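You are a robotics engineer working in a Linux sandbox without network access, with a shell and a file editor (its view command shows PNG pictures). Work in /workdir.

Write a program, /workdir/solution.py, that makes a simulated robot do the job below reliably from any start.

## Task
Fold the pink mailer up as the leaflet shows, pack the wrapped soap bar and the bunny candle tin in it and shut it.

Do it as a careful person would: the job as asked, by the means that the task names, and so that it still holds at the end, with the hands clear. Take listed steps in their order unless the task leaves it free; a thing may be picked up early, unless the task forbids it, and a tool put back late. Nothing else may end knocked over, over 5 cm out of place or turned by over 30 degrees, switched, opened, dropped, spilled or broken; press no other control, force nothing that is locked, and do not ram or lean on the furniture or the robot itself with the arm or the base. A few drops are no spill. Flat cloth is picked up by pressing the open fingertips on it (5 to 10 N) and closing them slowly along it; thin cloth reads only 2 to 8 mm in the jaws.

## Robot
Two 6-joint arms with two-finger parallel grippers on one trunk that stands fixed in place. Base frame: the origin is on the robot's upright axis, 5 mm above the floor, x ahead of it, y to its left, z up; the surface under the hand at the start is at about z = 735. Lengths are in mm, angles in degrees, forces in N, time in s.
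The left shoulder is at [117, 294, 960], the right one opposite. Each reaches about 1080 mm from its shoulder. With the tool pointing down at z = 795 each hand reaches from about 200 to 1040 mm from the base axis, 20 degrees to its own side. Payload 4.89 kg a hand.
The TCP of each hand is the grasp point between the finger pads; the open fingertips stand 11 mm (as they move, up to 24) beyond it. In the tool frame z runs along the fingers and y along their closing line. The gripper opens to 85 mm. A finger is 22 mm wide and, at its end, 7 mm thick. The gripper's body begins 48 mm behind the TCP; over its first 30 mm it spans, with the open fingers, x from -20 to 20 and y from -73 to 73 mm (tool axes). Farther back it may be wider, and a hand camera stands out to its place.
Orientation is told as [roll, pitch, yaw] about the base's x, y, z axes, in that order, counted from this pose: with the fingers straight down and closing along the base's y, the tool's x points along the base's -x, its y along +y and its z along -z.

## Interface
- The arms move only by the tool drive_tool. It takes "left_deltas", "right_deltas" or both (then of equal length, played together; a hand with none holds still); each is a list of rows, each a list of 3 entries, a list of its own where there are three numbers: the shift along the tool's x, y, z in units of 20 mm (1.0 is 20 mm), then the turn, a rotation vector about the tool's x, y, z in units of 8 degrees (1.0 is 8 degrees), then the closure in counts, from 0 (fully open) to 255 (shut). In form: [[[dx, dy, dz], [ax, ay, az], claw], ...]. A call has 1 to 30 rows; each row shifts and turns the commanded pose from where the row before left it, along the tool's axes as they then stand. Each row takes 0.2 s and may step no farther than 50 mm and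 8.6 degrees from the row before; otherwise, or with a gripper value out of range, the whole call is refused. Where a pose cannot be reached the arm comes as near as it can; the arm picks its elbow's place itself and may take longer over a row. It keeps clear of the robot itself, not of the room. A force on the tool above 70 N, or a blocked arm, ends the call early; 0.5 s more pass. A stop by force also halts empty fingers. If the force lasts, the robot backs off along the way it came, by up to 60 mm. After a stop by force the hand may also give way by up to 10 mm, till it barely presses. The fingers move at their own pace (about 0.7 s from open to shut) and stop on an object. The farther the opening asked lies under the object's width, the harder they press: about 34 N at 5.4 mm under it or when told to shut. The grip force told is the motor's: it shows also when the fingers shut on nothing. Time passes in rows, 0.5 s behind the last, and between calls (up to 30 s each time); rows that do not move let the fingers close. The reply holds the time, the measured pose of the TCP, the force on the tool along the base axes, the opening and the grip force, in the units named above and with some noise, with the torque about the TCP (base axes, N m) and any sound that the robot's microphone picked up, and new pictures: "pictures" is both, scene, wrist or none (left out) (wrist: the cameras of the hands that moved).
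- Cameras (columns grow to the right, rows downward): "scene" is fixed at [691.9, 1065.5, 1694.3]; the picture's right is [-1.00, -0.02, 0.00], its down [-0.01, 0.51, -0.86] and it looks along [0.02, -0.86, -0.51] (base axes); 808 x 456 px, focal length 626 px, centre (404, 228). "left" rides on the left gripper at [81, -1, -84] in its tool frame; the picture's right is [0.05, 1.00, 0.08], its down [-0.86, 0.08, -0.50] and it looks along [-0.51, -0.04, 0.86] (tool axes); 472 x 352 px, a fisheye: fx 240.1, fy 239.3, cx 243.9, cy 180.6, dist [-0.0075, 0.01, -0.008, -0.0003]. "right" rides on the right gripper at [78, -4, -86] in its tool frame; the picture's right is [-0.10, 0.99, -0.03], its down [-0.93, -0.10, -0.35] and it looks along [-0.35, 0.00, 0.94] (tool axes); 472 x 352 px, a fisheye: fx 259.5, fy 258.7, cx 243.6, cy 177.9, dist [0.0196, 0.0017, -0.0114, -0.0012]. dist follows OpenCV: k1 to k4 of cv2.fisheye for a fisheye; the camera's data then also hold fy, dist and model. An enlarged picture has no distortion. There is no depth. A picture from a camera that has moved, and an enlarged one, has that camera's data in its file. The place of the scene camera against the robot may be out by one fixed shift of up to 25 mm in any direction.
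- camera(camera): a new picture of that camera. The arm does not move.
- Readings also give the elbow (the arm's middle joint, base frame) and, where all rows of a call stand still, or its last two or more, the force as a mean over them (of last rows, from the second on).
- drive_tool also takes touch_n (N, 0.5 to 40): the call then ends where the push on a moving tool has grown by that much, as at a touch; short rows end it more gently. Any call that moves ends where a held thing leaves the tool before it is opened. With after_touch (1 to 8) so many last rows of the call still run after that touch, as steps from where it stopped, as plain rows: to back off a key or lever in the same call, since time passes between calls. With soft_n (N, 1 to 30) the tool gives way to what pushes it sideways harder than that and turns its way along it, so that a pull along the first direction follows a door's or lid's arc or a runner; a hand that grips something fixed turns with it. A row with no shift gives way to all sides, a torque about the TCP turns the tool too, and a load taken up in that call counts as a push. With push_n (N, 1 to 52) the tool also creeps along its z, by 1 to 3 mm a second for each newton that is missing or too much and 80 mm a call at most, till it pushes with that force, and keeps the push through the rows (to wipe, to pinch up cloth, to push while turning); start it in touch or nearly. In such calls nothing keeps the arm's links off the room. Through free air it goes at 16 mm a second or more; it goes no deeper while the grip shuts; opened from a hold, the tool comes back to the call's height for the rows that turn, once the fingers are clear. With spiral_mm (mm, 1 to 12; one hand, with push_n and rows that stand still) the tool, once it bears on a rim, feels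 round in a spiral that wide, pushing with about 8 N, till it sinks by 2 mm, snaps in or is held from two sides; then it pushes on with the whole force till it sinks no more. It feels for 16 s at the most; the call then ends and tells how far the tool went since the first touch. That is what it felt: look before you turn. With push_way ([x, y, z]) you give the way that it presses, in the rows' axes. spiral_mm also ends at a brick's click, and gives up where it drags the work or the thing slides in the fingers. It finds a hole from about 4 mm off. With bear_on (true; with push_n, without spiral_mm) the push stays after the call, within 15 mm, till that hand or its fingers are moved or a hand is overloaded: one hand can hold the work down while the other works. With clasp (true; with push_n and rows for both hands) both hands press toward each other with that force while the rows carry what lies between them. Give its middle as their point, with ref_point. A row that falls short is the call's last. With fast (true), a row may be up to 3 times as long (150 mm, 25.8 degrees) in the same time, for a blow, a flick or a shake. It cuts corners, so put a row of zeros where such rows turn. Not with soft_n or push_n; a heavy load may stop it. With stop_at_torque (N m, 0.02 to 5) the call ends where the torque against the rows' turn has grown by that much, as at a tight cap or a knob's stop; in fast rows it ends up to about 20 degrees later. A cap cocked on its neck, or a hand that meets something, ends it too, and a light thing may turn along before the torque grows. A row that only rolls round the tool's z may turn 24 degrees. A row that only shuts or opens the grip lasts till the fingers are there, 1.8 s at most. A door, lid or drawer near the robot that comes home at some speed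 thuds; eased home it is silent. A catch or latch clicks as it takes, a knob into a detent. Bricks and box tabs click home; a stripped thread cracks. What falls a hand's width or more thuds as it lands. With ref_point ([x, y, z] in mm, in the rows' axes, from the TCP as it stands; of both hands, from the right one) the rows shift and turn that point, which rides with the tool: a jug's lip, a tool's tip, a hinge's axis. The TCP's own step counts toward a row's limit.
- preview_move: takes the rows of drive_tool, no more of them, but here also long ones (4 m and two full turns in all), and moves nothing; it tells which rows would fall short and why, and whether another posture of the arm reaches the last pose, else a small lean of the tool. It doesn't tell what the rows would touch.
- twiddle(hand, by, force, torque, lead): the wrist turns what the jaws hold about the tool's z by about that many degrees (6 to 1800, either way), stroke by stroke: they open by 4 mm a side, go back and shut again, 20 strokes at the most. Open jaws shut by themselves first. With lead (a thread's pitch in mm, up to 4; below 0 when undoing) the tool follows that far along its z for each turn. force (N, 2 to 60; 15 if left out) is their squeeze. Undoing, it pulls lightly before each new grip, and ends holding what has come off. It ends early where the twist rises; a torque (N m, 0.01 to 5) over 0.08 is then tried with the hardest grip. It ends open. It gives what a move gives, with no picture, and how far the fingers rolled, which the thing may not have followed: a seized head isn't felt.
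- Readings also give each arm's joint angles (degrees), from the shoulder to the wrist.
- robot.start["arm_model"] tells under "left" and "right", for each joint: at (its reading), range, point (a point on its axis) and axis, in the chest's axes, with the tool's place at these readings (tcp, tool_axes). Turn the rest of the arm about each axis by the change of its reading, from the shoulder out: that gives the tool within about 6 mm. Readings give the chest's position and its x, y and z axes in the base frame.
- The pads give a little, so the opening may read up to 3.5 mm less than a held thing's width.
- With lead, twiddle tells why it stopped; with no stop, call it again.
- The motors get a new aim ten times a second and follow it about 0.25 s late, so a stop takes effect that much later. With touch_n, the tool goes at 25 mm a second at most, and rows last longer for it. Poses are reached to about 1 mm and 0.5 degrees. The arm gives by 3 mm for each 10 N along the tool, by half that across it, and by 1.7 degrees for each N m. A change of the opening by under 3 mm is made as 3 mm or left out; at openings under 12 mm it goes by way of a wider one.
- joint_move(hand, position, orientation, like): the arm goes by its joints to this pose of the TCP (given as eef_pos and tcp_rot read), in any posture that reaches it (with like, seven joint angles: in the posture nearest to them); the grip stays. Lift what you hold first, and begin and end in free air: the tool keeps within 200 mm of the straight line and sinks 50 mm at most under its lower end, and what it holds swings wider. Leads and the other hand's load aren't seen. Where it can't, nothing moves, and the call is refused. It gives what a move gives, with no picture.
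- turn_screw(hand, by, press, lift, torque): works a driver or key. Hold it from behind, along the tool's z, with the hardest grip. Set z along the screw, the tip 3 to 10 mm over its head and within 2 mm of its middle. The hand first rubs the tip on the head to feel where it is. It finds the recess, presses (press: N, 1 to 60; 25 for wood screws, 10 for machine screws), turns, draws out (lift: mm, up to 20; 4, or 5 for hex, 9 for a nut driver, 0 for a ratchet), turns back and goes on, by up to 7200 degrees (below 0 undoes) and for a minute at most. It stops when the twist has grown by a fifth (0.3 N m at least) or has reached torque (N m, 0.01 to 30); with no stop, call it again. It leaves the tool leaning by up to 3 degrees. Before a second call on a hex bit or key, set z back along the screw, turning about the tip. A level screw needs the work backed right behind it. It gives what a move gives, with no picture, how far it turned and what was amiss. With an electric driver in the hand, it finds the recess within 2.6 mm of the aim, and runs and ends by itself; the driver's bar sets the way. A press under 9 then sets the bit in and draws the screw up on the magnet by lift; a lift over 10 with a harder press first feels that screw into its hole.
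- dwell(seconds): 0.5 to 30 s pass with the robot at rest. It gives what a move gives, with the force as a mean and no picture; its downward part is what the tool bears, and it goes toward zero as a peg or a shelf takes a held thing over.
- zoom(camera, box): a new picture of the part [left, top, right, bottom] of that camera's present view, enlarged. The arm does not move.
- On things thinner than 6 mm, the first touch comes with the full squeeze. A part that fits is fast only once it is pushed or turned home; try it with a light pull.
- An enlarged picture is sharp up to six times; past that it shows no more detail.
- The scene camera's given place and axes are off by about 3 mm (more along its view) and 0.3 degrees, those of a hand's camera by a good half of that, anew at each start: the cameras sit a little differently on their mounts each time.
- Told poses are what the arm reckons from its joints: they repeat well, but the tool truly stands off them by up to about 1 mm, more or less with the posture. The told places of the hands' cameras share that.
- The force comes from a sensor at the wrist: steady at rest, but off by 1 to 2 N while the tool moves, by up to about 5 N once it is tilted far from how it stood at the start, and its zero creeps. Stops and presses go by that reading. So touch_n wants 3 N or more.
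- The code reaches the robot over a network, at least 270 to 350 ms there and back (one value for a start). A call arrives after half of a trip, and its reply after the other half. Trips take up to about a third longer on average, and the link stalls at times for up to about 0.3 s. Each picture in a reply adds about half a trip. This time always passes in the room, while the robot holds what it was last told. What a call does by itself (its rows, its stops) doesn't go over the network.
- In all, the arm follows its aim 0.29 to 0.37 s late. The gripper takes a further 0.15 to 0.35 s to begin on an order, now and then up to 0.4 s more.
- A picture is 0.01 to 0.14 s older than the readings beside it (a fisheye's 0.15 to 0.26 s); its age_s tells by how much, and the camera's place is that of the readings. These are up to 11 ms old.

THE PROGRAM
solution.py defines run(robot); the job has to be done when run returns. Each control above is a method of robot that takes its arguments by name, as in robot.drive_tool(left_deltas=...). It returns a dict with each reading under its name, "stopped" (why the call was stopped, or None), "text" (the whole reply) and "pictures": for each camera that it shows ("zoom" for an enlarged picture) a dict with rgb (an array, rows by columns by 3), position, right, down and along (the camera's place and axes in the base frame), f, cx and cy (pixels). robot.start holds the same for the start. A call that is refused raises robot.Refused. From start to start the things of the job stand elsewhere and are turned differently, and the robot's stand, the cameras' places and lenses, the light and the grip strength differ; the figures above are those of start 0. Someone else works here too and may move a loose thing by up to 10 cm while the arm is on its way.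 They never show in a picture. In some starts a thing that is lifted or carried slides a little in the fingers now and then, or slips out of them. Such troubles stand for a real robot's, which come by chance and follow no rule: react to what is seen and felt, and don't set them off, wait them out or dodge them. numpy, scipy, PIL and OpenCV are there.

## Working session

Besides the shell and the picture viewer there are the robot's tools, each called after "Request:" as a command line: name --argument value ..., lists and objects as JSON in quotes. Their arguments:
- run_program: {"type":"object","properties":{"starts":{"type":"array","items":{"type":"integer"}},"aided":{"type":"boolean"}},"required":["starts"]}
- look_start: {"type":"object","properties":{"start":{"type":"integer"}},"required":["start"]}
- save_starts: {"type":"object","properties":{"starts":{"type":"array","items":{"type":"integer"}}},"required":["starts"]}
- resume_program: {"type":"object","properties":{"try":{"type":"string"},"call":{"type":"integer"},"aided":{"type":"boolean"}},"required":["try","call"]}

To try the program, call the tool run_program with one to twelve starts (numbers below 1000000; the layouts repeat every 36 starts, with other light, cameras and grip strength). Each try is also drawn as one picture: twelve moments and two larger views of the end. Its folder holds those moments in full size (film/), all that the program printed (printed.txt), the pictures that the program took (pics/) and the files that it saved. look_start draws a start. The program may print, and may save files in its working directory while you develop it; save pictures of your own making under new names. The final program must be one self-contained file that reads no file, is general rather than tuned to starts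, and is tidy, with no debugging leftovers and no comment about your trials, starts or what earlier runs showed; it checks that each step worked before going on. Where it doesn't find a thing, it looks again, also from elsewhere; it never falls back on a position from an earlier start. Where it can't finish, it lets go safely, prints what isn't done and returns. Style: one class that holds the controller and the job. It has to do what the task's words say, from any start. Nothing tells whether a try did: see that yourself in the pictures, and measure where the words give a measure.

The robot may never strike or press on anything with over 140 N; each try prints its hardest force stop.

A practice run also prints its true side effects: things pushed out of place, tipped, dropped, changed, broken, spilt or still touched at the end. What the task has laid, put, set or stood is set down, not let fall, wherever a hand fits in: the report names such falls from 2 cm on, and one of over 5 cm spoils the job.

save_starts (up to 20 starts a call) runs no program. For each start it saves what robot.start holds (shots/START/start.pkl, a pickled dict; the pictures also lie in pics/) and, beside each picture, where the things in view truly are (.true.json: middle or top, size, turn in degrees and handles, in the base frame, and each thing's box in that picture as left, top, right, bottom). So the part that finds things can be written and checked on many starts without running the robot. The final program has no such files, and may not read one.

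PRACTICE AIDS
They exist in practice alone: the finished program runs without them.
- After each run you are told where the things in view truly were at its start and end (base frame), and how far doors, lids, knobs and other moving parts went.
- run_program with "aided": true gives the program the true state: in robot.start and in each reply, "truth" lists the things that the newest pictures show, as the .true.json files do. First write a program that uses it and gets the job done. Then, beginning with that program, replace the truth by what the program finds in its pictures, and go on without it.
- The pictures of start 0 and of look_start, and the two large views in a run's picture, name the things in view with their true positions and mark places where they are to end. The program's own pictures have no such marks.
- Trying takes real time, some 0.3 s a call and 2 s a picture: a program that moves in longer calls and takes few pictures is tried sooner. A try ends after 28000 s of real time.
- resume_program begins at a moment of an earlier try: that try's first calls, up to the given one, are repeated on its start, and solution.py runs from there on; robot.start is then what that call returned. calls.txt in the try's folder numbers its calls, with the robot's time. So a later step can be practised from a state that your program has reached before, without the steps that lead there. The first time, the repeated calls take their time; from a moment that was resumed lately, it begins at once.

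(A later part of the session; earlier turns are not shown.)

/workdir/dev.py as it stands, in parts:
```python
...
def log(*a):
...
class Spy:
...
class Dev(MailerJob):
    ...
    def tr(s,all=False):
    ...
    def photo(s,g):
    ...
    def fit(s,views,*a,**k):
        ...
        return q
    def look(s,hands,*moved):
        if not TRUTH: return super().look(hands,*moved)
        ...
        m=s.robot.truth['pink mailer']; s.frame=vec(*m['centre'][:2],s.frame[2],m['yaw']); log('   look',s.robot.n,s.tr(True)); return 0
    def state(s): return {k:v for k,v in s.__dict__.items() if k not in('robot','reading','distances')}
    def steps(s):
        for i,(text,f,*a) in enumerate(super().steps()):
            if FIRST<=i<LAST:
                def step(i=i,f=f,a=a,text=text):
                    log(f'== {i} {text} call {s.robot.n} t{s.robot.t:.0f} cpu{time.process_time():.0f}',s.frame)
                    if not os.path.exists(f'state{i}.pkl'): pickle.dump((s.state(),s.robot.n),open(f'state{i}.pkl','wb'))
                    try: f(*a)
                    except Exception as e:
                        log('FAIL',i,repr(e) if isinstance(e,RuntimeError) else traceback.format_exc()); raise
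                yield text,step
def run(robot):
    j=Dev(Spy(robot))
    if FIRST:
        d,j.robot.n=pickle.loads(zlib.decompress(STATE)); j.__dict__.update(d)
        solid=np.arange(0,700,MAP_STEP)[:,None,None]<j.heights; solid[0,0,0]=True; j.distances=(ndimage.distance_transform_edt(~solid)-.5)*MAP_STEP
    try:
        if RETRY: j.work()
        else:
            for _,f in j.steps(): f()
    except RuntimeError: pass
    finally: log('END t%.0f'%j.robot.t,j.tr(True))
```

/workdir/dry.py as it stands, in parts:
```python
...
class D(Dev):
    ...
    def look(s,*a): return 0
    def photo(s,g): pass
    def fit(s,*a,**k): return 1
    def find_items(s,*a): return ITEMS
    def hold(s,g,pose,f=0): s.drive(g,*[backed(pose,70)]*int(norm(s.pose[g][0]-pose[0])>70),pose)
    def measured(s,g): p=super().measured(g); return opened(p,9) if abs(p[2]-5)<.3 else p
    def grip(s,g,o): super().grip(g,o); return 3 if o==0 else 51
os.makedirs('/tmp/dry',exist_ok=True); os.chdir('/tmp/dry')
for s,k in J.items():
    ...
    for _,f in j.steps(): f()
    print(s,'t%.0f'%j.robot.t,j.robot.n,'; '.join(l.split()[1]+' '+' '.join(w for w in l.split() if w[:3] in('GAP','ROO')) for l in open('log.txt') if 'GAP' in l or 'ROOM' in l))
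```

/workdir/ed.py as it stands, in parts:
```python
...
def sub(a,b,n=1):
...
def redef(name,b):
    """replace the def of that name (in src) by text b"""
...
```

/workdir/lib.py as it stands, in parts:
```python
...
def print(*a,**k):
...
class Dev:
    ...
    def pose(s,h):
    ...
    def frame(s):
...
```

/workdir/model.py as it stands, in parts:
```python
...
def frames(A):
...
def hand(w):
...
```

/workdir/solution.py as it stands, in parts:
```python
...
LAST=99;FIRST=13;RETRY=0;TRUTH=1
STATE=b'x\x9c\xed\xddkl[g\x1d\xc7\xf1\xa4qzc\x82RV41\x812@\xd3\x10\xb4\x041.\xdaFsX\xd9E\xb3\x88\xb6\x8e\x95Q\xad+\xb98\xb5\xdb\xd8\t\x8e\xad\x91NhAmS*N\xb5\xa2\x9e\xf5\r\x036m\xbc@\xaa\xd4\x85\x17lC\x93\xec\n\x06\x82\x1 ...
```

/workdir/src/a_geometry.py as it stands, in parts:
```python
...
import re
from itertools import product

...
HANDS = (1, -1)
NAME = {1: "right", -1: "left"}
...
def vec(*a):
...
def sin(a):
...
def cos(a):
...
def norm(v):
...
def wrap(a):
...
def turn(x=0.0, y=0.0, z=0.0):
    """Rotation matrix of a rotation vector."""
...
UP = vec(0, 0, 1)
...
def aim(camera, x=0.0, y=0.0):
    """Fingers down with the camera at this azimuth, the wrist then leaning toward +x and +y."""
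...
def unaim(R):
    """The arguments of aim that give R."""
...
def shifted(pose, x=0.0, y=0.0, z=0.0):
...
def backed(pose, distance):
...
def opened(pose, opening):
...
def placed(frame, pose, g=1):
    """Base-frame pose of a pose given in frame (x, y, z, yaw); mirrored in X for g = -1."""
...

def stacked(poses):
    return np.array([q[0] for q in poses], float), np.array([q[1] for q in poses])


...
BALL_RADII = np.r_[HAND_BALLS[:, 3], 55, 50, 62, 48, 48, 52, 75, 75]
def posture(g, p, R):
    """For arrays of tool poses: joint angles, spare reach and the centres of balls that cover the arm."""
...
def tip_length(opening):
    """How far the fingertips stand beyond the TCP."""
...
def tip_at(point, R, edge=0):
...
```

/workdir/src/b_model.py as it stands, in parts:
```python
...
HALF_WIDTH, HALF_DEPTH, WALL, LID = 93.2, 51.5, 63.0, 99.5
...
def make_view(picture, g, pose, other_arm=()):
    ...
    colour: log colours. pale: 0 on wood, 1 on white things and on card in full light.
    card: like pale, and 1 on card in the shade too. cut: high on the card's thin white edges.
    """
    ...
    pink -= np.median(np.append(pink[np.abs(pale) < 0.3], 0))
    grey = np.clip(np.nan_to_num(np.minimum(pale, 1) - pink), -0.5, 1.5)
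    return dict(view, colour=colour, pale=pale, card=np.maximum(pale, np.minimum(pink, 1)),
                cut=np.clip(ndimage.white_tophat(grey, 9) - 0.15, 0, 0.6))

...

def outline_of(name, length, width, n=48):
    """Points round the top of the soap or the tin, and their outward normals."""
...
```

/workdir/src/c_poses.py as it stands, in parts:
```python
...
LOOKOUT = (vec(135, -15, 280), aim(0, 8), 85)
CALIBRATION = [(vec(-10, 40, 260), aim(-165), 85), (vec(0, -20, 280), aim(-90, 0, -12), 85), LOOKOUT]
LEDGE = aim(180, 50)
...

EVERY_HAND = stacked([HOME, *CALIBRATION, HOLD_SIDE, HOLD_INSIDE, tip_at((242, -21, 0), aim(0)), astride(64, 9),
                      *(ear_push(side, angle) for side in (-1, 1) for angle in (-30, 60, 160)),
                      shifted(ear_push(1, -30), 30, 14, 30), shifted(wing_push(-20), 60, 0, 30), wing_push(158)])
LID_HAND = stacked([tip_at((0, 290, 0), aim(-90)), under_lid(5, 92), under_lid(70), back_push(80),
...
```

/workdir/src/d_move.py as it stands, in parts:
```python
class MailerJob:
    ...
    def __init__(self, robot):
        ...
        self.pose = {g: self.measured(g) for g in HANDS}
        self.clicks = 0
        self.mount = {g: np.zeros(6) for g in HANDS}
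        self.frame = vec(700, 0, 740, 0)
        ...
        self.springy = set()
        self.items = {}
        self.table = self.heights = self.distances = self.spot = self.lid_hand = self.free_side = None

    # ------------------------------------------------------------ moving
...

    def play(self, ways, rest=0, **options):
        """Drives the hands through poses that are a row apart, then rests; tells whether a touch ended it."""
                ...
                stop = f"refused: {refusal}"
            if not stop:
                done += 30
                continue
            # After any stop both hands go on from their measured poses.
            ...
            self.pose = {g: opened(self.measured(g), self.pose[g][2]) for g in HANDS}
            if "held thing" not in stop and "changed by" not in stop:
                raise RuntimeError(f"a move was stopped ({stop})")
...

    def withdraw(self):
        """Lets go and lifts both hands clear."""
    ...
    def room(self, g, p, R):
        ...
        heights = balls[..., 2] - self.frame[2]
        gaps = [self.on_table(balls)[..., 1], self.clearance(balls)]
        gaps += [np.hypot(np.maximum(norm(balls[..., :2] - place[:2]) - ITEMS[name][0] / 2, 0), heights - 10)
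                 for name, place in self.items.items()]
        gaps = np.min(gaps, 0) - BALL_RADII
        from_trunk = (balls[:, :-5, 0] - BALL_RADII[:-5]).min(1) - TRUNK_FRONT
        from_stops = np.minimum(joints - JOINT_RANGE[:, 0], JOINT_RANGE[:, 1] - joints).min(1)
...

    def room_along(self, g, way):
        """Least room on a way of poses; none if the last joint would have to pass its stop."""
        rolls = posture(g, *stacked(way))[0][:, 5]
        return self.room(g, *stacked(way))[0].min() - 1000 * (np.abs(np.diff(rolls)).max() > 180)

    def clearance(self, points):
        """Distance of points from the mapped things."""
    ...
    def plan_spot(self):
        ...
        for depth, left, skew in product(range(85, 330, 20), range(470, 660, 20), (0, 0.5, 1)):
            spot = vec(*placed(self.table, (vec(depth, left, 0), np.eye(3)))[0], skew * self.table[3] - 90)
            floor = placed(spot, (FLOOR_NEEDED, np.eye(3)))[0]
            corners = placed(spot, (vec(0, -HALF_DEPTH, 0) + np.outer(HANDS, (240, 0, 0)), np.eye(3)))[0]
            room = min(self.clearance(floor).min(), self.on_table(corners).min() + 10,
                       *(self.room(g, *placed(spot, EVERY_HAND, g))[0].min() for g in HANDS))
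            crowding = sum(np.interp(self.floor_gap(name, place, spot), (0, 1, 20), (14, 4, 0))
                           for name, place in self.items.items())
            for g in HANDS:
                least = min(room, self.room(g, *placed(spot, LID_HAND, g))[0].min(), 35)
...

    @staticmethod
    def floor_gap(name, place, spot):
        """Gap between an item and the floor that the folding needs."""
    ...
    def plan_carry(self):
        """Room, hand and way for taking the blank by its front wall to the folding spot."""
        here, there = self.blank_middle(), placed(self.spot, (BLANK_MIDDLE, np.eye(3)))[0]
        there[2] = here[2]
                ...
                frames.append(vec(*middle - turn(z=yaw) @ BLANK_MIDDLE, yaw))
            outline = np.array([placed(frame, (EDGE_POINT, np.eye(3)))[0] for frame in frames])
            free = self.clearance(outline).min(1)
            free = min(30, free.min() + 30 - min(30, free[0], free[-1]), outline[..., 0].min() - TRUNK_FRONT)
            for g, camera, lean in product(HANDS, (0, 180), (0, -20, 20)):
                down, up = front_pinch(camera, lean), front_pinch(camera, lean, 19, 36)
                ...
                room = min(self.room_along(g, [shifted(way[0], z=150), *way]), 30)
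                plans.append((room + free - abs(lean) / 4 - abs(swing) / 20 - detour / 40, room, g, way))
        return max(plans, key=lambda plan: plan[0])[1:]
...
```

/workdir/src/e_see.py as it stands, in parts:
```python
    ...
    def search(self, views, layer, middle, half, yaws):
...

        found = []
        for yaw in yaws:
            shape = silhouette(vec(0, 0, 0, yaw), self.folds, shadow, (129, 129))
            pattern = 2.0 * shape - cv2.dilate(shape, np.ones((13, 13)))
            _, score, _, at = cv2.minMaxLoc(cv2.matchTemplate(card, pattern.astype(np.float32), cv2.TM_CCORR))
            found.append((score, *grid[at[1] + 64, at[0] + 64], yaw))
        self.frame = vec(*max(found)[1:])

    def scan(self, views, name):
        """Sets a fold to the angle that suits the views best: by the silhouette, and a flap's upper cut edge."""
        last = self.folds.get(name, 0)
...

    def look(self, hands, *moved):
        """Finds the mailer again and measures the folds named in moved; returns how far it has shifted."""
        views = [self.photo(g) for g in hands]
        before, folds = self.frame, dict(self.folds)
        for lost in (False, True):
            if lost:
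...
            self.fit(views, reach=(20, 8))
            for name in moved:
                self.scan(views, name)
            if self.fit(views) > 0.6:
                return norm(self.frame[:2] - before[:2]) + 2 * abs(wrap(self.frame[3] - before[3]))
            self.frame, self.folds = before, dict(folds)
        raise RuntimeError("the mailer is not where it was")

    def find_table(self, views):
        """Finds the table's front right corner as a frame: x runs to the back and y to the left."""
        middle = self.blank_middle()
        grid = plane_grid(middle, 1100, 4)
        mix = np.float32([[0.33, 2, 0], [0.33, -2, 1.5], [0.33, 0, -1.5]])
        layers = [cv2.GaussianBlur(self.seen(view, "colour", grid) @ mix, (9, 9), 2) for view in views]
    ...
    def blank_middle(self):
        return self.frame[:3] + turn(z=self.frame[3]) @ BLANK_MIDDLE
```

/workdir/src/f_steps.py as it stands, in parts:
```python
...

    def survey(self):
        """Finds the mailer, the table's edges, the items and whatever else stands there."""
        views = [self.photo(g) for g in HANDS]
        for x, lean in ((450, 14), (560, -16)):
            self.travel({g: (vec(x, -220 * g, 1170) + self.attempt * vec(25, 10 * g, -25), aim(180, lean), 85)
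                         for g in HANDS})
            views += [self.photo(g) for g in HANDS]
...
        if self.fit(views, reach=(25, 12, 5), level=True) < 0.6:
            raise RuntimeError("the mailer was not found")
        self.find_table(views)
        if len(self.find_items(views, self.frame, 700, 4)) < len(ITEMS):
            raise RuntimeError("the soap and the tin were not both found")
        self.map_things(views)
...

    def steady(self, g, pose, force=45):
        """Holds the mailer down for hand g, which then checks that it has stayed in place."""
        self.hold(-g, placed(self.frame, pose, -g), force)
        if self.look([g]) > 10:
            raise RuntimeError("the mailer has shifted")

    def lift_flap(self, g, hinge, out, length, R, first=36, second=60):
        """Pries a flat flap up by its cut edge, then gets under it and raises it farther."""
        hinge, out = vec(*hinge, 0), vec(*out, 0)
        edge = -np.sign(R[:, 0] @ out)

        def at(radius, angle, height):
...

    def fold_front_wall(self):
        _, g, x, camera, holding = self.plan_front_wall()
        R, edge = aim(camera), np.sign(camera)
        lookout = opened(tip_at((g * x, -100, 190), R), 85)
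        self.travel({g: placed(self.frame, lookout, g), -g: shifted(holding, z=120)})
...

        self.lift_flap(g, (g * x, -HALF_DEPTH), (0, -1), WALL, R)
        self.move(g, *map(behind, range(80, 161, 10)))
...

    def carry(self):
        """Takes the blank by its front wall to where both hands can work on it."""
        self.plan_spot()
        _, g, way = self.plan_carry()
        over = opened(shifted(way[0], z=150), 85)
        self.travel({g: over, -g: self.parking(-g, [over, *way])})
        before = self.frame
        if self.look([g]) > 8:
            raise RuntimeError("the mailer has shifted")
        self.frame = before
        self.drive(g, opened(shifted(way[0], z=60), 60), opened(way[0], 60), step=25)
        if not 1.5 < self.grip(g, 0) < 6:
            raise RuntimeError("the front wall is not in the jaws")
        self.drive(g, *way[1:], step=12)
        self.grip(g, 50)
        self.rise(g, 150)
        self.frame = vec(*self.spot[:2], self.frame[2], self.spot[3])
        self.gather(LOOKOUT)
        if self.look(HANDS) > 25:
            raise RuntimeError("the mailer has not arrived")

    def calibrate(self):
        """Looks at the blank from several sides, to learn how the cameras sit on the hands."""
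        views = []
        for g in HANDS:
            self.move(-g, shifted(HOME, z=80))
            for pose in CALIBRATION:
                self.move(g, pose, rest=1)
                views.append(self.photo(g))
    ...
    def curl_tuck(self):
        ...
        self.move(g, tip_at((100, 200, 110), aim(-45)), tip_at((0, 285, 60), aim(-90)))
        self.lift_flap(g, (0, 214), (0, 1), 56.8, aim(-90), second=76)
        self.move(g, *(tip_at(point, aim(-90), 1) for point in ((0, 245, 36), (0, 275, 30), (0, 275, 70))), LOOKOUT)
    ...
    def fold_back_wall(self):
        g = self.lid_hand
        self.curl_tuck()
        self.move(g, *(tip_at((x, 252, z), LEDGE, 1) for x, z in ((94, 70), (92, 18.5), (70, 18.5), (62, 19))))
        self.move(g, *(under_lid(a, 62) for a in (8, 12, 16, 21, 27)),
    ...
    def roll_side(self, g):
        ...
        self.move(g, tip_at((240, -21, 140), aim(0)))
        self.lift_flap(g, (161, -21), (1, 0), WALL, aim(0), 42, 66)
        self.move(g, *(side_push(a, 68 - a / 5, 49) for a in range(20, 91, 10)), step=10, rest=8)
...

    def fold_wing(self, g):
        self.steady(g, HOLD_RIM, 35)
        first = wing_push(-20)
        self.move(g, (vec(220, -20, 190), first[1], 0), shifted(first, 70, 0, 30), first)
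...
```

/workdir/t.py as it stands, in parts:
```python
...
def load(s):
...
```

```bash
cd /workdir && cat > /tmp/p.py <<'E'
exec(open('t3.py').read().split("if __name__")[0])
for s in (1,2,3,6,8,15,17,19,20,27,29,33):
    j=job(s); j.plan_spot()
    for n,p in j.items.items():
        r=j.plan_pack(n,p,j.spot)[0]
        if r>8: continue
        o=[]
        for lean in(-30,-15,0,15,22,28,36):
            o.append(max((int(j.room(g,*stacked([shifted(placed(vec(*p[:3],y),item_grip(n,-90,lean,85)),z=z) for z in(0,36,120)]))[0].min()),g,int(y)) for g in HANDS for y in(range(0,360,30) if n=='tin' else(p[3]-90,p[3]+90))))
        print(s,n,int(r),p[[0,1,3]],j.on_table(p),'cl%d'%j.clearance(p[None,:3])[0],[x[0] for x in o],max(o))
E
python3 /tmp/p.py; cat > /tmp/q.py <<'E'
exec(open('vw.py').read().split("if __name__")[0])
ims=[]
for n,k in((188,'soap'),(190,'soap'),(193,'soap'),(195,'soap'),(210,'tin'),(212,'tin'),(215,'tin'),(217,'tin')):
    j,v=lv(f'038_5:{n}'); t=j.T['wrapped soap bar' if k=='soap' else 'bunny candle tin']
    f=j.find_items([v],j.items[k],200,1.5); print(n,f,j.items[k][:2]-t['centre'][:2],'%.1f'%(wrap(2*(j.items[k][3]-t['yaw']))/2)); ims.append(cv2.resize(v['rgb'][:,:,::-1],None,fx=.75,fy=.75))
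sheet(ims,4)
E
python3 /tmp/q.py
```

```text
1 soap 0 [984. -16. 135.] [355. 165.] cl226 [7, -50, -103, -50, -22, 0, 26] (26, -1, 225)
2 tin 5 [ 709. -437. -135.] [468. 214.] cl178 [39, 43, 39, 43, 41, 40, 37] (43, 1, 330)
3 tin -14 [868. 325. -80.] [445. 753.] cl97 [37, 34, 11, 34, 36, 33, 25] (37, -1, 0)
3 soap -41 [ 952. -210.   88.] [421. 212.] cl208 [-52, -28, -12, -28, -41, -49, -60] (-12, 1, 178)
6 tin 2 [ 527. -534.   90.] [321. 155.] cl360 [39, 43, 7, 43, 41, 40, 37] (43, 1, 330)
8 tin -3 [856. 205. 110.] [486. 740.] cl130 [39, 43, 45, 43, 41, 40, 37] (45, -1, 330)
15 soap 1 [ 799. -287.   10.] [442. 171.] cl142 [1, 0, -2, 0, 0, 1, 1] (1, 1, 100)
17 tin -5 [1038.   92.  180.] [566. 664.] cl89 [1, -57, -126, -57, -28, -5, 14] (14, -1, 270)
19 soap -40 [ 704. -684.    6.] [428.  87.] cl160 [-39, -45, -52, -45, -42, -40, -37] (-37, 1, 96)
20 soap 2 [ 827.   42. -113.] [449. 715.] cl140 [38, 45, 48, 45, 42, 39, 35] (48, -1, -23)
27 tin 6 [ 757.  185. -170.] [351. 832.] cl68 [39, 38, 23, 43, 41, 40, 37] (43, 1, 330)
29 tin -9 [ 390. -606.   90.] [217. 183.] cl315 [39, 43, 30, 43, 41, 40, 37] (43, 1, 330)
29 soap -1 [ 802. -122.   90.] [558. 719.] cl136 [38, 45, 43, 45, 42, 39, 34] (45, 1, 180)
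33 tin -2 [ 929.  200. -148.] [513. 756.] cl213 [35, 0, -6, 0, 14, 30, 37] (37, -1, 330)
188 ['soap'] [-0.9 -0.1] -0.5
190 [] [-0.9 -0.1] -0.5
193 ['tin'] [ 0.1 -1.1] -0.5
195 [] [145.1 290.9] 63.5
210 ['tin'] [-0.9  0.7] 50.0
212 ['tin'] [-2.9  2.5] -40.0
215 ['tin'] [-2.1  3.5] -34.8
217 [] [  82.1 -362.3] 22.0
```

View /workdir/v/a.png

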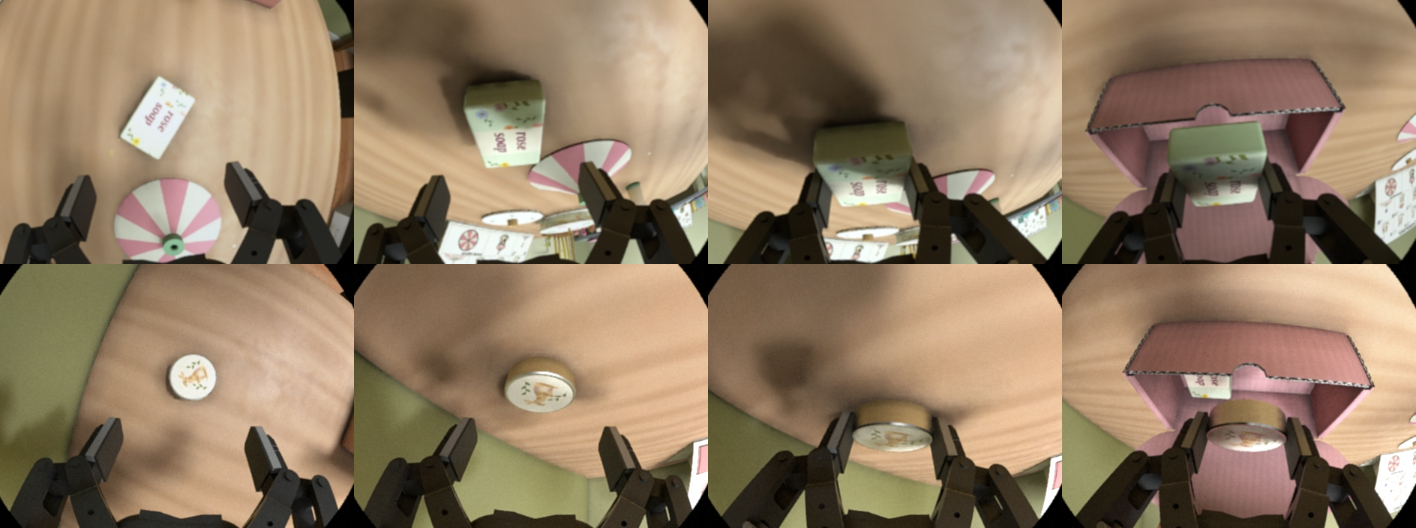

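```bash
cd /workdir && cp -r src /tmp/src_039 && python3 - <<'E'
from ed import *
redef('outline_of','')
sub("from itertools import product","from functools import partial\nfrom itertools import product")
# ---- helpers
sub('''def stacked(poses):''','''def located(frame, points):
    """Base-frame places of points given in frame."""
    return frame[:3] + np.asarray(points) @ turn(z=frame[3]).T


def stacked(poses):''')
sub("placed(self.table, (vec(depth, left, 0), np.eye(3)))[0]","located(self.table, (depth, left, 0))")
sub('''            floor = placed(spot, (FLOOR_NEEDED, np.eye(3)))[0]
            corners = placed(spot, (vec(0, -HALF_DEPTH, 0) + np.outer(HANDS, (240, 0, 0)), np.eye(3)))[0]
            room = min(self.clearance(floor).min(), self.on_table(corners).min() + 10,
''','''            corners = located(spot, [(240 * g, -HALF_DEPTH, 0) for g in HANDS])
            room = min(self.clearance(located(spot, FLOOR_NEEDED)).min(), self.on_table(corners).min() - 5,
''')
sub("placed(spot, (FLOOR_NEEDED, np.eye(3)))[0]","located(spot, FLOOR_NEEDED)")
sub("placed(self.spot, (BLANK_MIDDLE, np.eye(3)))[0]","located(self.spot, BLANK_MIDDLE)")
sub("placed(frame, (EDGE_POINT, np.eye(3)))[0]","located(frame, EDGE_POINT)")
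sub("return self.frame[:3] + turn(z=self.frame[3]) @ BLANK_MIDDLE","return located(self.frame, BLANK_MIDDLE)")
# ---- room: items are no longer obstacles (they get moved)
sub('''        gaps = [self.on_table(balls)[..., 1], self.clearance(balls)]
        gaps += [np.hypot(np.maximum(norm(balls[..., :2] - place[:2]) - ITEMS[name][0] / 2, 0), heights - 10)
                 for name, place in self.items.items()]
        gaps = np.min(gaps, 0) - BALL_RADII
''','''        gaps = np.minimum(self.on_table(balls)[..., 1], self.clearance(balls)) - BALL_RADII
''')
redef('room_along','''
    def room_along(self, g, way):
        """Least room on a way of poses; none if the last joint would have to pass its stop."""
        rolls = posture(g, *stacked(way))[0][:, 5]
        return self.room(g, *stacked(way))[0].min() - 1000 * (np.abs(np.diff(rolls)).max() > 180)
''')
sub('''            crowding = sum(np.interp(self.floor_gap(name, place, spot), (0, 1, 20), (14, 4, 0))
                           for name, place in self.items.items())
''','''            crowding = 8 * len(self.items_on(located(spot, FLOOR_NEEDED)))
''')
sub('''    @staticmethod
''','')
redef('floor_gap','''
    def items_on(self, floor):
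        """The items that lie on or near these points of the table."""
        return [name for name, place in self.items.items()
                if norm(floor[:, :2] - place[:2]).min() < 0.58 * ITEMS[name][0] + 14]
''')
sub('''        """Room, hand and way for taking the blank by its front wall to the folding spot."""''','''        """Room, hand, way and swept floor for taking the blank by its front wall to the folding spot."""''')
sub('''            for g, camera, lean in product(HANDS, (0, 180), (0, -20, 20)):''','''            swept = outline[:, ::4].reshape(-1, 3)
            free -= 6 * len(self.items_on(swept))
            for g, camera, lean in product(HANDS, (0, 180), (0, -20, 20)):''')
sub("- detour / 40, room, g, way))","- detour / 40, room, g, way, swept))")
redef('item_grip','''
def item_grip(name, lean):
    """Open jaws round the soap or the tin, in a frame under its middle with Y along it."""
    _, width, height, _ = ITEMS[name]
    R = aim(-90, 0, -lean)
    return vec(0, 0, height - 16.3 + 11 * abs(sin(lean))) - R[:, 2] * tip_length(width), R, 85
''')
sub("CALIBRATION = [(vec(-10, 40, 260), aim(-165), 85), (vec(0, -20, 280), aim(-90, 0, -12), 85), LOOKOUT]",
    "OVERHEAD = (vec(0, -20, 280), aim(-90, 0, -12), 85)\nCALIBRATION = [(vec(-10, 40, 260), aim(-165), 85), OVERHEAD, LOOKOUT]")
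sub("wing_push(158)])","wing_push(158),\n                      shifted(item_grip(\"soap\", 28), 0, -40, 90)])")
redef('plan_pack','''
    def plan_transfer(self, name, leans, goals, hands=HANDS):
        """Room, hand, grip and way (over an item, round it, up and along) for taking it to one of these frames."""
        place = self.items[name]
        mailer = folded(self.frame, self.folds, EDGE_PANEL[::8], EDGE_POINT[::8])
        mailer = mailer[mailer[:, 2] > self.frame[2] + 15]
        yaws = product(range(0, 360, 30), [0]) if name == "tin" else product(place[3] + vec(-90, 90), (0, -24, 24))
        k = np.linspace(0, 1, 16)
        best = (-np.inf,)
        for (yaw, skew), g, lean in product(yaws, hands, leans):
            grip, start = item_grip(name, lean), vec(*place[:3], yaw + skew)
            down = [placed(start, shifted(grip, z=120)), placed(start, grip)]
            most = min(self.room_along(g, down), 25)
            for goal, bow, pace, long in product(goals, (0, 0.25, -0.25, 0.5, -0.5), (1, 2, -2), (0, 1)):
                shift, swing = goal[:3] - start[:3], wrap(goal[3] - start[3])
                swing -= 360 * np.sign(swing) * long
                cost = abs(skew) / 3 + abs(lean - leans[0]) / 6 + abs(swing) / 25 + norm(shift) / 50 + 6 * abs(bow)
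                if most - cost <= best[0]:
                    continue
                path = start[:3] + 36 * UP + np.outer(k, shift) + bow * np.outer(sin(180 * k), np.cross(UP, shift))
                turned = start[3] + swing * np.clip(abs(pace) * k - (pace < 0), 0, 1)
                way = down + [placed(vec(*point, angle), grip) for point, angle in zip(path, turned)]
                balls = posture(g, *stacked(way))[2]
                room = min(most, self.room_along(g, way), self.clearance(path + 10 * UP).min() - 25,
                           (norm(balls[:, :, None] - mailer).min(-1) - BALL_RADII).min() - 8,
                           norm(path[:, None] - mailer).min() - 50)
                best = max(best, (room - cost, room, g, grip, way), key=lambda plan: plan[0])
        return best[1:]

    def free_places(self, name, floor):
        """Frames near the folding spot where an item would be off this floor and clear of everything else."""
        radius = 0.58 * ITEMS[name][0]
        points = located(self.spot, plane_grid((0, 120, 0), (480, 240), 30).reshape(-1, 3))
        gaps = [self.clearance(points) - 40, self.on_table(points)[:, 0] - 40, self.on_table(points)[:, 1] - 130,
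                norm(points[:, None] - floor).min(1) - 30, points[:, 0] - 340]
        gaps += [norm(points - place[:3]) - 100 for other, place in self.items.items() if other != name]
        cost = (norm(points - self.items[name][:3]) + norm(points - self.spot[:3])
                - 30 * np.minimum(np.min(gaps, 0) - radius, 0))
        return [vec(*point, self.spot[3] + yaw) for point in points[np.argsort(cost)[:5]] for yaw in range(0, 360, 60)]
''')
# ---- moving
sub('''        self.clicks = 0
''','''        self.clicks = self.attempt = 0
        self.load = {}
''')
sub('''            if not stop:
                done += 30
''','''            if not stop and not self.load_lost():
                done += 30
''')
sub('''            if "held thing" not in stop and''','''            if self.load_lost():
                self.load = {}
                raise RuntimeError("the load has slipped out of the jaws")
            if "held thing" not in stop and''')
sub('''    def play(self''','''    def load_lost(self):
        return any(self.measured(g)[2] < width - min(4.5, 0.6 * width) for g, width in self.load.items())

    def play(self''')
redef('withdraw','''
    def lower(self, g, depth):
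        """Lowers a hand gently by at most depth, till it bears on something; returns how far it went."""
        top = self.pose[g]
        self.drive(g, shifted(top, z=-depth), step=5, touch_n=6)
        return top[0][2] - self.measured(g)[0][2]

    def release(self, g, by=10):
        self.grip(g, self.load.pop(g) + by)

    def withdraw(self):
        """Sets down what is carried and takes the hands clear, the one that holds the mailer down last."""
        for g in list(self.load):
            self.lower(g, self.fingertip(g)[2] - 4)
            self.release(g, 16)
        for g in sorted(HANDS, key=lambda hand: self.force(hand)[2]):
            if 5 < self.measured(g)[2] < 24:
                self.grip(g, 26)
            if self.fingertip(g)[2] < 170:
                self.drive(g, backed(self.pose[g], 90), step=20)
            self.rise(g, 270)
''')
# ---- seeing
sub('''    grey = np.clip(np.nan_to_num(np.minimum(pale, 1) - pink), -0.5, 1.5)
    return dict(view, colour=colour, pale=pale, card=np.maximum(pale, np.minimum(pink, 1)),
                cut=np.clip(ndimage.white_tophat(grey, 9) - 0.15, 0, 0.6))''','''    white = np.clip(np.nan_to_num(np.minimum(pale, 1) - pink), -0.5, 1.5)
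    return dict(view, colour=colour, pale=pale, card=np.maximum(pale, np.minimum(pink, 1)), white=white,
                cut=np.clip(ndimage.white_tophat(white, 9) - 0.15, 0, 0.6))''')
sub("card: like pale, and 1 on card in the shade too. cut: high on the card's thin white edges.","card: like pale, and 1 on card in the shade too. white: pale but not pink. cut: thin white edges.")
sub('''                self.search(views[-1:], "card", before, 200, before[3] + np.arange(-60, 61, 5))
''','''                for half, swing in ((200, 60), (40, 30)):
                    self.search(views[-1:], "card", self.frame, half, self.frame[3] + np.arange(-swing, swing + 1, 5))
''')
sub('''        found = []
        for name, (length, width, height, fill) in ITEMS.items():
            unlike = [np.hypot(np.hypot(b[2] / length - 1, b[3] / width - 1), b[4] - fill)
                      + norm(b[0] - middle[:2]) / 4000 + 0.02 / b[5] for b in blobs]
            if blobs and min(unlike) < 0.5:
                place, yaw = blobs.pop(np.argmin(unlike))[:2]
                self.items[name] = vec(*place, self.frame[2], yaw)
                found.append(name)
        return found
''','''        guesses = [min((norm(vec(b[2] / length - 1, b[3] / width - 1, b[4] - fill))
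                        + norm(b[0] - middle[:2]) / 4000 + 0.02 / b[5], name, *b[0], self.frame[2], b[1])
                       for name, (length, width, _, fill) in ITEMS.items()) for b in blobs]
        found = {name: vec(*place) for unlike, name, *place in sorted(guesses, reverse=True)
                 if unlike < 0.5 and name not in self.packed}
        self.items.update(found)
        return found

    def contents(self, g):
        """Looks into the mailer; returns the places (X, Y) of the white cells on its floor, 2 mm square."""
        self.travel({g: placed(self.frame, OVERHEAD, g), -g: placed(self.frame, shifted(HOME, z=110), -g)})
        view = self.photo(g)
        self.locate([view])
        grid = plane_grid((0, 0, 22), (82, 46), 2)
        white = self.seen(view, "white", located(self.frame, grid)) > 0.75
        white = ndimage.binary_opening(ndimage.binary_fill_holes(white), np.ones((5, 5)))
        return grid[white][:, :2]
''')
sub('''    def look(self, hands, *moved):
        """Finds the mailer again and measures the folds named in moved; returns how far it has shifted."""
        views = [self.photo(g) for g in hands]
''','''    def look(self, hands, *moved):
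        return self.locate([self.photo(g) for g in hands], *moved)

    def inspect(self, *moved):
        """Looks at the mailer from both sides."""
        self.gather(LOOKOUT)
        return self.look(HANDS, *moved)

    def overview(self):
        """Pictures of the table from four places, which differ from attempt to attempt."""
        views = []
        for x, lean in ((450, 14), (560, -16)):
            self.travel({g: (vec(x, -220 * g, 1170) + self.attempt * vec(20, 10 * g, -20), aim(180, lean), 85)
                         for g in HANDS})
            views += [self.photo(g) for g in HANDS]
        return views

    def locate(self, views, *moved):
        """Finds the mailer again and measures the folds named in moved; returns how far it has shifted."""
''')
sub('''        self.items = {}
''','''        self.items = {}
        self.packed = []
''')
redef('survey','''
    def survey(self):
        """Finds the mailer, the table's edges, the items and whatever else stands there."""
        views = [self.photo(g) for g in HANDS] + self.overview()
        self.search(views, "pale", (700, -50), (330, 700), range(0, 360, 5))
        if self.fit(views, reach=(25, 12, 5), level=not self.folds) < 0.6:
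            raise RuntimeError("the mailer was not found")
        self.find_table(views)
        self.find_items(views, self.frame, 700, 4)
        if len(self.items) < len(ITEMS):
            raise RuntimeError("the soap and the tin were not both found")
        self.map_things(views)
''')
redef('steady','''
    def steady(self, g, pose, force=45):
        """Holds the mailer down for hand g, which then checks that it has stayed in place."""
        before = self.frame
        self.hold(-g, placed(before, pose, -g), force)
        shift = self.look([g])
        if shift > 12:
            raise RuntimeError("the mailer has shifted")
        if shift < 4:
            self.frame = (self.frame + before) / 2
''')
redef('lift_flap','''
    def lift_flap(self, g, name, hinge, out, length, R, first=36, second=60):
        """Pries a flap up by its cut edge if it lies flat, then gets under it and raises it farther."""
        hinge, out = vec(*hinge, 0), vec(*out, 0)
        edge = -np.sign(R[:, 0] @ out)

        def at(radius, angle, height):
            return tip_at(hinge + radius * (out * cos(angle) + UP * sin(angle)) + UP * height, R, edge)

        self.move(g, *(at(length + 8, 0, z) for z in (35, 6, 1, -3.5)))
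        floor = self.fingertip(g, edge)[2]
        rest = min(self.folds.get(name, 0), second - 10)
        if rest < 12:
            self.move(g, at(length - 5, 0, floor - 3), step=4)
            length = (self.fingertip(g, edge) - hinge) @ out
            self.move(g, *(at(length - np.interp(a, (0, 8, first), (5, 8.5, 9)), a, floor - max(0, 2 - a / 4))
                           for a in (1.5, 3, 5, 7, 9, 12, 15, *np.linspace(19, first, 5))))
            rest = 0.6 * (first - 12)
            self.move(g, at(length - 7, first - 8, floor), at(length - 3, rest + 6, floor),
                      at(length + 4, rest + 2, floor))
        below = floor + 1 - min(length * sin(rest), 20)
        self.move(g, at(length + 3, 0, floor + 1),
                  *(at(length - np.interp(a, (20, 45), (5, 1)), a, below) for a in np.linspace(rest + 1, second, 9)))
''')
sub('self.lift_flap(g, (g * x,','self.lift_flap(g, "front", (g * x,')
sub('self.lift_flap(g, (0, 214)','self.lift_flap(g, "tuck", (0, 214)')
sub('self.lift_flap(g, (161, -21)','self.lift_flap(g, ("inner", g), (161, -21)')
sub('''    def fold_front_wall(self):
''','''    def fold_front_wall(self):
        if self.attempt:
            self.survey()
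''')
redef('carry','''
    def carry(self):
        """Takes the blank by its front wall to where both hands can work on it, first clearing the items away."""
        if self.attempt:
            self.survey()
        self.plan_spot()
        _, g, way, swept = self.plan_carry()
        before = self.frame
        floor = np.r_[swept, located(self.spot, FLOOR_NEEDED)]
        for name in self.items_on(floor):
            self.put_aside(name, self.free_places(name, floor))
        over = opened(shifted(way[0], z=150), 85)
        self.travel({g: over, -g: self.parking(-g, [over, *way])})
        if self.look([g]) > 12:
            raise RuntimeError("the mailer has shifted")
        self.frame = before
        self.drive(g, opened(shifted(way[0], z=60), 60), opened(way[0], 60), step=25)
        width = self.grip(g, 0)
        if not 1.5 < width < 6:
            raise RuntimeError("the front wall is not in the jaws")
        self.load[g] = width
        self.drive(g, *way[1:], step=12)
        self.release(g, 48)
        self.rise(g, 150)
        self.frame = vec(*self.spot[:2], self.frame[2], self.spot[3])
        if self.inspect() > 25:
            raise RuntimeError("the mailer has not arrived")
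''')
sub('''        self.gather(LOOKOUT)
        self.look(HANDS, "back")''','''        self.inspect("back")''')
sub('''        self.gather(LOOKOUT)
        self.look(HANDS, *ears)''','''        self.inspect(*ears)''')
sub('''        self.gather(LOOKOUT)
        self.look(HANDS, ("outer", g))''','''        self.inspect(("outer", g))''')
sub('''        self.gather(LOOKOUT)
        self.look(HANDS, ("wing", g))''','''        self.inspect(("wing", g))''')
sub('''        self.gather(LOOKOUT)
        self.look(HANDS, "lid")''','''        self.inspect("lid")''')
redef('pack','''
    def approach(self, name, leans, goals):
        """Takes a hand close to an item and finds its exact place; returns that hand."""
        for _ in range(3):
            before = self.items[name]
            _, g, grip, way = self.plan_transfer(name, leans, goals)
            lookout = self.plan_lookout(g, before, way[0])
            high = shifted(lookout, z=self.frame[2] + 290 - lookout[0][2])
            self.travel({g: high, -g: self.parking(-g, [lookout, *way, placed(self.frame, grip)])})
            self.drive(g, lookout, rest=1)
            seen = name in self.find_items([self.photo(g)], before, 200, 1.5)
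            if seen and norm(self.items[name][:2] - before[:2]) < 25:
                return g
            self.drive(g, high)
            if not seen:
                self.find_items(self.overview(), self.frame, 700, 4)
        raise RuntimeError(f"the {name} was not found")

    def take(self, name, leans, goals):
        """Picks an item up and brings it over one of these frames; returns the hand and its grip."""
        _, g, grip, way = self.plan_transfer(name, leans, goals, [self.approach(name, leans, goals)])
        self.drive(g, shifted(way[1], z=80), way[2])
        if self.drive(g, way[1], step=5, touch_n=10):
            raise RuntimeError(f"the fingers did not get round the {name}")
        squeeze = ITEMS[name][1] - 15
        width = self.grip(g, squeeze)
        if abs(width - ITEMS[name][1]) > 9:
            self.grip(g, 85)
            raise RuntimeError(f"the {name} is not in the jaws")
        self.load[g] = width
        self.convey(g, name, *way[2:])
        return g, opened(grip, squeeze)

    def convey(self, g, name, *way):
        """Carries an item through base-frame poses and keeps note of where it has got to."""
        try:
            self.drive(g, *(opened(pose, self.pose[g][2]) for pose in way), step=25, rest=1)
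        finally:
            p, R, _ = self.measured(g)
            self.items[name] = vec(*(p + 20 * R[:, 2])[:2], self.frame[2], unaim(R)[0])

    def put_aside(self, name, goals):
        g, _ = self.take(name, FREE_LEANS, goals)
        self.lower(g, 40)
        self.release(g, 24)
        self.rise(g, 270)

    def put_in(self, name):
        """Sets an item down in the mailer, by way of the table beside it if it is awkward to take."""
        gates = [vec(*located(self.frame, (215 * side, -10, 0)), self.frame[3]) for side in HANDS]
        room = self.plan_transfer(name, PACKING_LEANS, gates)[0]
        if room < 8 and self.plan_transfer(name, FREE_LEANS, gates)[0] > room + 5:
            self.put_aside(name, gates)
        g, grip = self.take(name, PACKING_LEANS, gates)
        side = np.sign(self.local(self.pose[g][0])[0])
        x = 24 * self.free_side if self.packed else -20 * g
        way = [placed(self.frame, shifted(grip, *stop)) for stop in
               ((215 * side, -10, 36), (150 * side, -35, 90), (x, -40, 90), (x, 2, 78))]
        self.convey(g, name, *way)
        if self.lower(g, 79) < 60:
            self.convey(g, name, *way[::-1])
            raise RuntimeError(f"the {name} did not go down to the mailer's floor")
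        self.release(g)
        self.drive(g, *(opened(pose, self.pose[g][2]) for pose in (shifted(way[3], z=-12), way[2])))
        self.move(g, IN_FRONT)
        return g

    def is_inside(self, name, g):
        x = self.contents(g)[:, 0]
        cells = (x * self.free_side > -10).sum() if self.packed else len(x)
        return 4 * cells > 0.35 * ITEMS[name][0] * ITEMS[name][1]

    def pack(self, name):
        if not (self.attempt and self.is_inside(name, self.lid_hand) or self.is_inside(name, self.put_in(name))):
            raise RuntimeError(f"the {name} is not in the mailer")
        self.packed.append(name)
        del self.items[name]

    def stow_soap(self):
        """Slides the soap to the nearer end of the mailer, which leaves room for the jaws with the tin."""
        cells = self.contents(self.lid_hand)
        if not len(cells):
            raise RuntimeError("the soap is not in sight")
        g = self.free_side = 1 if cells[:, 0].mean() < 0 else -1
        near = np.percentile(cells[:, 0] * g, 98)
        R = aim(-90, 0, -26)
        self.travel({g: placed(self.frame, shifted(IN_FRONT, z=70), g), -g: placed(self.frame, shifted(HOME, z=110), -g)})
        self.move(g, *(tip_at((near + 22, y, z), R) for y, z in ((-65, 170), (-35, 90), (2, 12))), step=15)
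        self.move(g, tip_at((-10, 2, 12), R), step=5)
        self.move(g, tip_at((5, 2, 14), R), tip_at((5, -40, 100), R), IN_FRONT)
        if (self.contents(g)[:, 0] * g > -14).sum() > 40:
            raise RuntimeError("the soap has not moved over")
''')
sub('''    def fold_wing(self, g):
''','''    def fold_wing(self, g):
        self.inspect()
''')
sub("EVERY_HAND = ","PACKING_LEANS, FREE_LEANS = (28, 22), (20, 0, -20, 38, -38)\nEVERY_HAND = ")
redef('steps','''
    # ------------------------------------------------------------ the job

    def steps(self):
        """What is to be done, how, and the folds to measure before trying it again (None: it looks by itself)."""
        yield "find the things", self.survey, None
        yield "fold the front wall up", self.fold_front_wall, None
        yield "move the mailer to a free spot", self.carry, None
        yield "measure the mailer's place", self.calibrate, []
        yield "curl the tuck flap", self.curl_tuck, ["tuck"]
        yield "fold the back wall up", self.fold_back_wall, ["back", "lid", "tuck"]
        for g in HANDS:
            yield f"fold the {NAME[g]} ears in", partial(self.fold_ears, g), [("back ear", g), ("front ear", g)]
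        for g in HANDS:
            yield f"roll the {NAME[g]} side wall in", partial(self.roll_side, g), [("outer", g), ("inner", g)]
        yield "pack the soap", partial(self.pack, "soap"), []
        yield "slide the soap to one end", self.stow_soap, []
        yield "pack the tin", partial(self.pack, "tin"), []
        for g in HANDS:
            yield f"fold the lid's {NAME[g]} wing", partial(self.fold_wing, g), [("wing", g)]
        yield "shut the lid", self.shut, ["lid", "tuck"]

    def try_step(self, text, step, folds):
        for self.attempt in range(4):
            try:
                if self.attempt and folds is not None:
                    self.inspect(*folds)
                step()
                return True
            except RuntimeError as trouble:
                print(f"Could not {text}: {trouble}.")
            try:
                self.withdraw()
            except RuntimeError as trouble:
                print(f"Could not get clear: {trouble}.")
        return False

    def work(self):
        steps = list(self.steps())
        while steps and self.try_step(*steps[0]):
            steps.pop(0)
        print("Not done: " + ", ".join(step[0] for step in steps) + "." if steps else "The mailer is packed and shut.")


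def run(robot):
    MailerJob(robot).work()
''')
sub('''        self.curl_tuck()
''','')
# ---- dev
s=open('dev.py').read(); i=s.index("    def steps(s):")
s=s[:i]+'''    def steps(s):
        for i,(text,f,a) in enumerate(super().steps()):
            if FIRST<=i<LAST:
                def step(i=i,f=f,text=text):
                    log(f'== {i} {text} #{s.attempt} call {s.robot.n} t{s.robot.t:.0f} cpu{time.process_time():.0f}',s.frame)
                    if not os.path.exists(f'state{i}.pkl'): pickle.dump((s.state(),s.robot.n),open(f'state{i}.pkl','wb'))
                    try: f()
                    except Exception as e:
                        log('FAIL',i,repr(e) if isinstance(e,RuntimeError) else traceback.format_exc())
                        pickle.dump((s.state(),s.robot.n),open(f'fail{s.robot.n}.pkl','wb'))
                        if s.attempt>=RETRY: raise Quit
                        raise
                yield text,step,a
    def plan_transfer(s,*a):
        r=super().plan_transfer(*a); log('   plan',a[0],s.items[a[0]],'room%d g%d'%r[:2],unaim(r[3][1][1]),s.local(r[3][-1][0])); return r
    def plan_spot(s):
        q=super().plan_spot(); log('   spot %d'%q,s.spot,s.on_table(s.spot),s.lid_hand); return q
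    def contents(s,g):
        c=super().contents(g); log('   contents',4*len(c),*((c.min(0),c.max(0)) if len(c) else ())); return c
class Quit(Exception): pass
def run(robot):
    j=Dev(Spy(robot))
    if FIRST:
        d,j.robot.n=pickle.loads(zlib.decompress(STATE)); j.__dict__.update(d)
        solid=np.arange(0,700,MAP_STEP)[:,None,None]<j.heights; solid[0,0,0]=True; j.distances=(ndimage.distance_transform_edt(~solid)-.5)*MAP_STEP
    try: j.work()
    except Quit: pass
    finally: log('END t%.0f'%j.robot.t,j.tr(True))
'''
a=s.index("    def look(s,hands"); b=s.index("    def state(s)"); s=s[:a]+s[b:]
open('dev.py','w').write(s)
s=open('dry.py').read()
s=s.replace("for _,f in j.steps(): f()","for _,f,_ in j.steps(): f()").replace("    def photo(s,g): pass","    def photo(s,g): pass\n    def load_lost(s): return False\n    def is_inside(s,n,g): s.contents(g); return True\n    def contents(s,g): s.travel({g: placed(s.frame, OVERHEAD, g), -g: placed(s.frame, shifted(HOME, z=110), -g)}); return np.array([[-40,0],[5,0]])")
s=s.replace("if 'GAP' in l or 'ROOM' in l))","if 'GAP' in l or 'ROOM' in l),'|',' '.join(re.findall(r'spot -?\\d+|room\\S+ g\\S+|put_aside',open('log.txt').read())))")
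open('dry.py','w').write(s)
E
export OMP_NUM_THREADS=1 OPENBLAS_NUM_THREADS=1; ./mk && (python3 dry.py $(seq 0 17) > /tmp/d1 2>&1 & python3 - <<'E'
import subprocess
s=open('/workdir/dry.py').read().replace("/tmp/dry","/tmp/dry2"); open('/tmp/dry_2.py','w').write(s)
E
time python3 /tmp/dry_2.py $(seq 18 35) > /tmp/d2 2>&1; wait; cat /tmp/d1 /tmp/d2 | sed 's/room//g; s/ g/\//g' | cut -c1-250)
```

```text
0 t534 187  | spot 31 25/1 25/1 25/1 25/-1 25/-1 25/-1
1 t555 194  | spot 15 0/-1 5/1 5/1 5/1 25/1 25/1 25/-1 25/-1 25/-1
2 t539 193 fold_ears:1168 ROOM-22; fold_ears:1169 ROOM-7; fold_ears:1166 ROOM-16; fold_ears:1169 ROOM-12; roll_side:1223 ROOM-12; roll_side:1229 ROOM-2 | spot -14 -2/1 9/1 9/1 9/1 25/1 25/1 25/1 25/1 25/1
3 t586 204 curl_tuck:1130 ROOM-18; lift_flap:1047 ROOM-20; lift_flap:1051 ROOM-14; lift_flap:1053 ROOM0; lift_flap:1056 ROOM-8; lift_flap:1059 ROOM-8; curl_tuck:1132 ROOM-21; fold_back_wall:1140 ROOM-23; fold_back_wall:1141 ROOM-37; fold_back_wall:11
4 t522 185  | spot 34 25/1 25/1 25/1 25/-1 25/-1 25/-1
5 t523 183  | spot 32 23/-1 23/-1 23/-1 25/1 25/1 25/1
6 t523 184 fold_ears:1168 ROOM-9; fold_ears:1169 ROOM-3; square_walls:1187 ROOM-7 | spot 2 25/-1 25/-1 25/-1 25/1 25/1 25/1
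7 t531 185  | spot 28 25/1 25/1 25/1 25/1 25/1 25/1
8 t548 193  | spot 28 25/-1 25/-1 25/1 25/1 25/1 20/-1 20/-1 20/-1
9 t527 186  | spot 24 25/1 25/1 25/1 25/-1 25/-1 25/-1
10 t552 193  | spot 4 25/1 25/1 21/-1 21/-1 21/-1 25/1 25/1 25/1
11 t533 186  | spot 32 25/1 25/1 25/1 25/1 25/1 25/1
12 t559 196  | spot 19 25/-1 25/-1 15/-1 15/-1 15/-1 25/1 25/1 25/1
13 t529 185  | spot 34 25/1 25/1 25/1 25/1 25/1 25/1
14 t585 204  | spot 21 25/-1 25/-1 25/1 25/1 25/1 25/1 25/1 25/-1 25/-1 25/-1
15 t521 184 fold_ears:1168 ROOM-12 | spot 0 25/1 25/1 25/1 25/-1 25/-1 25/-1
16 t528 184  | spot 30 25/1 25/1 25/1 25/1 25/1 25/1
17 t553 194  | spot 28 25/1 25/1 25/1 -5/-1 4/-1 4/-1 4/-1 25/1 25/1
18 t534 186  | spot 33 25/1 25/1 25/1 25/1 25/1 25/1
19 t561 195  | spot 3 25/1 25/1 1/1 -13/1 1/1 1/1 25/-1 25/-1 25/-1
20 t556 194  | spot 31 25/1 25/1 25/1 25/1 25/1 25/1 25/1 25/1
21 t540 187  | spot 27 25/1 25/1 25/1 25/-1 25/-1 25/-1
22 t556 194  | spot 20 25/-1 25/-1 25/1 25/1 25/1 9/-1 9/-1 9/-1
23 t551 193  | spot 10 25/1 25/1 24/-1 24/-1 24/-1 25/1 25/1 25/1
24 t562 195 rise:623 ROOM-8 | spot 33 25/1 25/1 25/-1 25/-1 25/-1 25/1 25/1 25/1
25 t533 184  | spot 33 25/1 25/1 25/1 25/-1 25/-1 25/-1
26 t549 193  | spot 21 25/1 25/1 20/1 20/1 20/1 25/-1 25/-1 25/-1
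27 t517 183  | spot 34 25/1 25/1 25/1 25/-1 25/-1 25/-1
28 t514 183  | spot 24 21/-1 21/-1 21/-1 25/1 25/1 25/1
29 t588 211 fold_ears:1168 ROOM-21; fold_ears:1169 ROOM-39; fold_ears:1169 ROOM-15; square_walls:1187 ROOM-27; square_walls:1189 ROOM-13; fold_wing:1336 ROOM-7 | spot -14 25/1 25/1 0/1 8/1 8/1 8/1 25/1 25/1 3/1 25/1 25/1 25/1 17/-1 17/-1
30 t565 197 lower:659 ROOM-13;/rip:616 ROOM-13; stow_soap:1325 ROOM-9; stow_soap:1326 ROOM-12 | spot 12 25/1 25/1 25/1 25/1 25/1 25/-1 25/-1 25/-1
31 t554 193  | spot 20 25/1 25/1 24/-1 24/-1 24/-1 25/1 25/1 25/1
32 t532 187  | spot 12 25/1 25/1 25/1 25/-1 25/-1 25/-1
33 t553 195  | spot 20 24/1 24/1 24/1 24/1 24/1 13/-1 13/-1 13/-1
34 t531 185  | spot 33 17/1 17/1 17/1 17/-1 17/-1 17/-1
35 t548 193 <module>:50 ROOM-47; curl_tuck:1130 ROOM-8; lift_flap:1047 ROOM-10; lift_flap:1051 ROOM-4; curl_tuck:1132 ROOM-10; fold_back_wall:1140 ROOM-11; hold:44 ROOM-12; rise:623 ROOM-6; hold:44 ROOM-12; fold_ears:1165 ROOM-5; fold_ears:1166 ROOM-
real	1m55.467s
user	3m39.564s
sys	0m7.553s
```

```bash
cd /workdir && RETRY=1 ./mk
```

```text
(no output)
```

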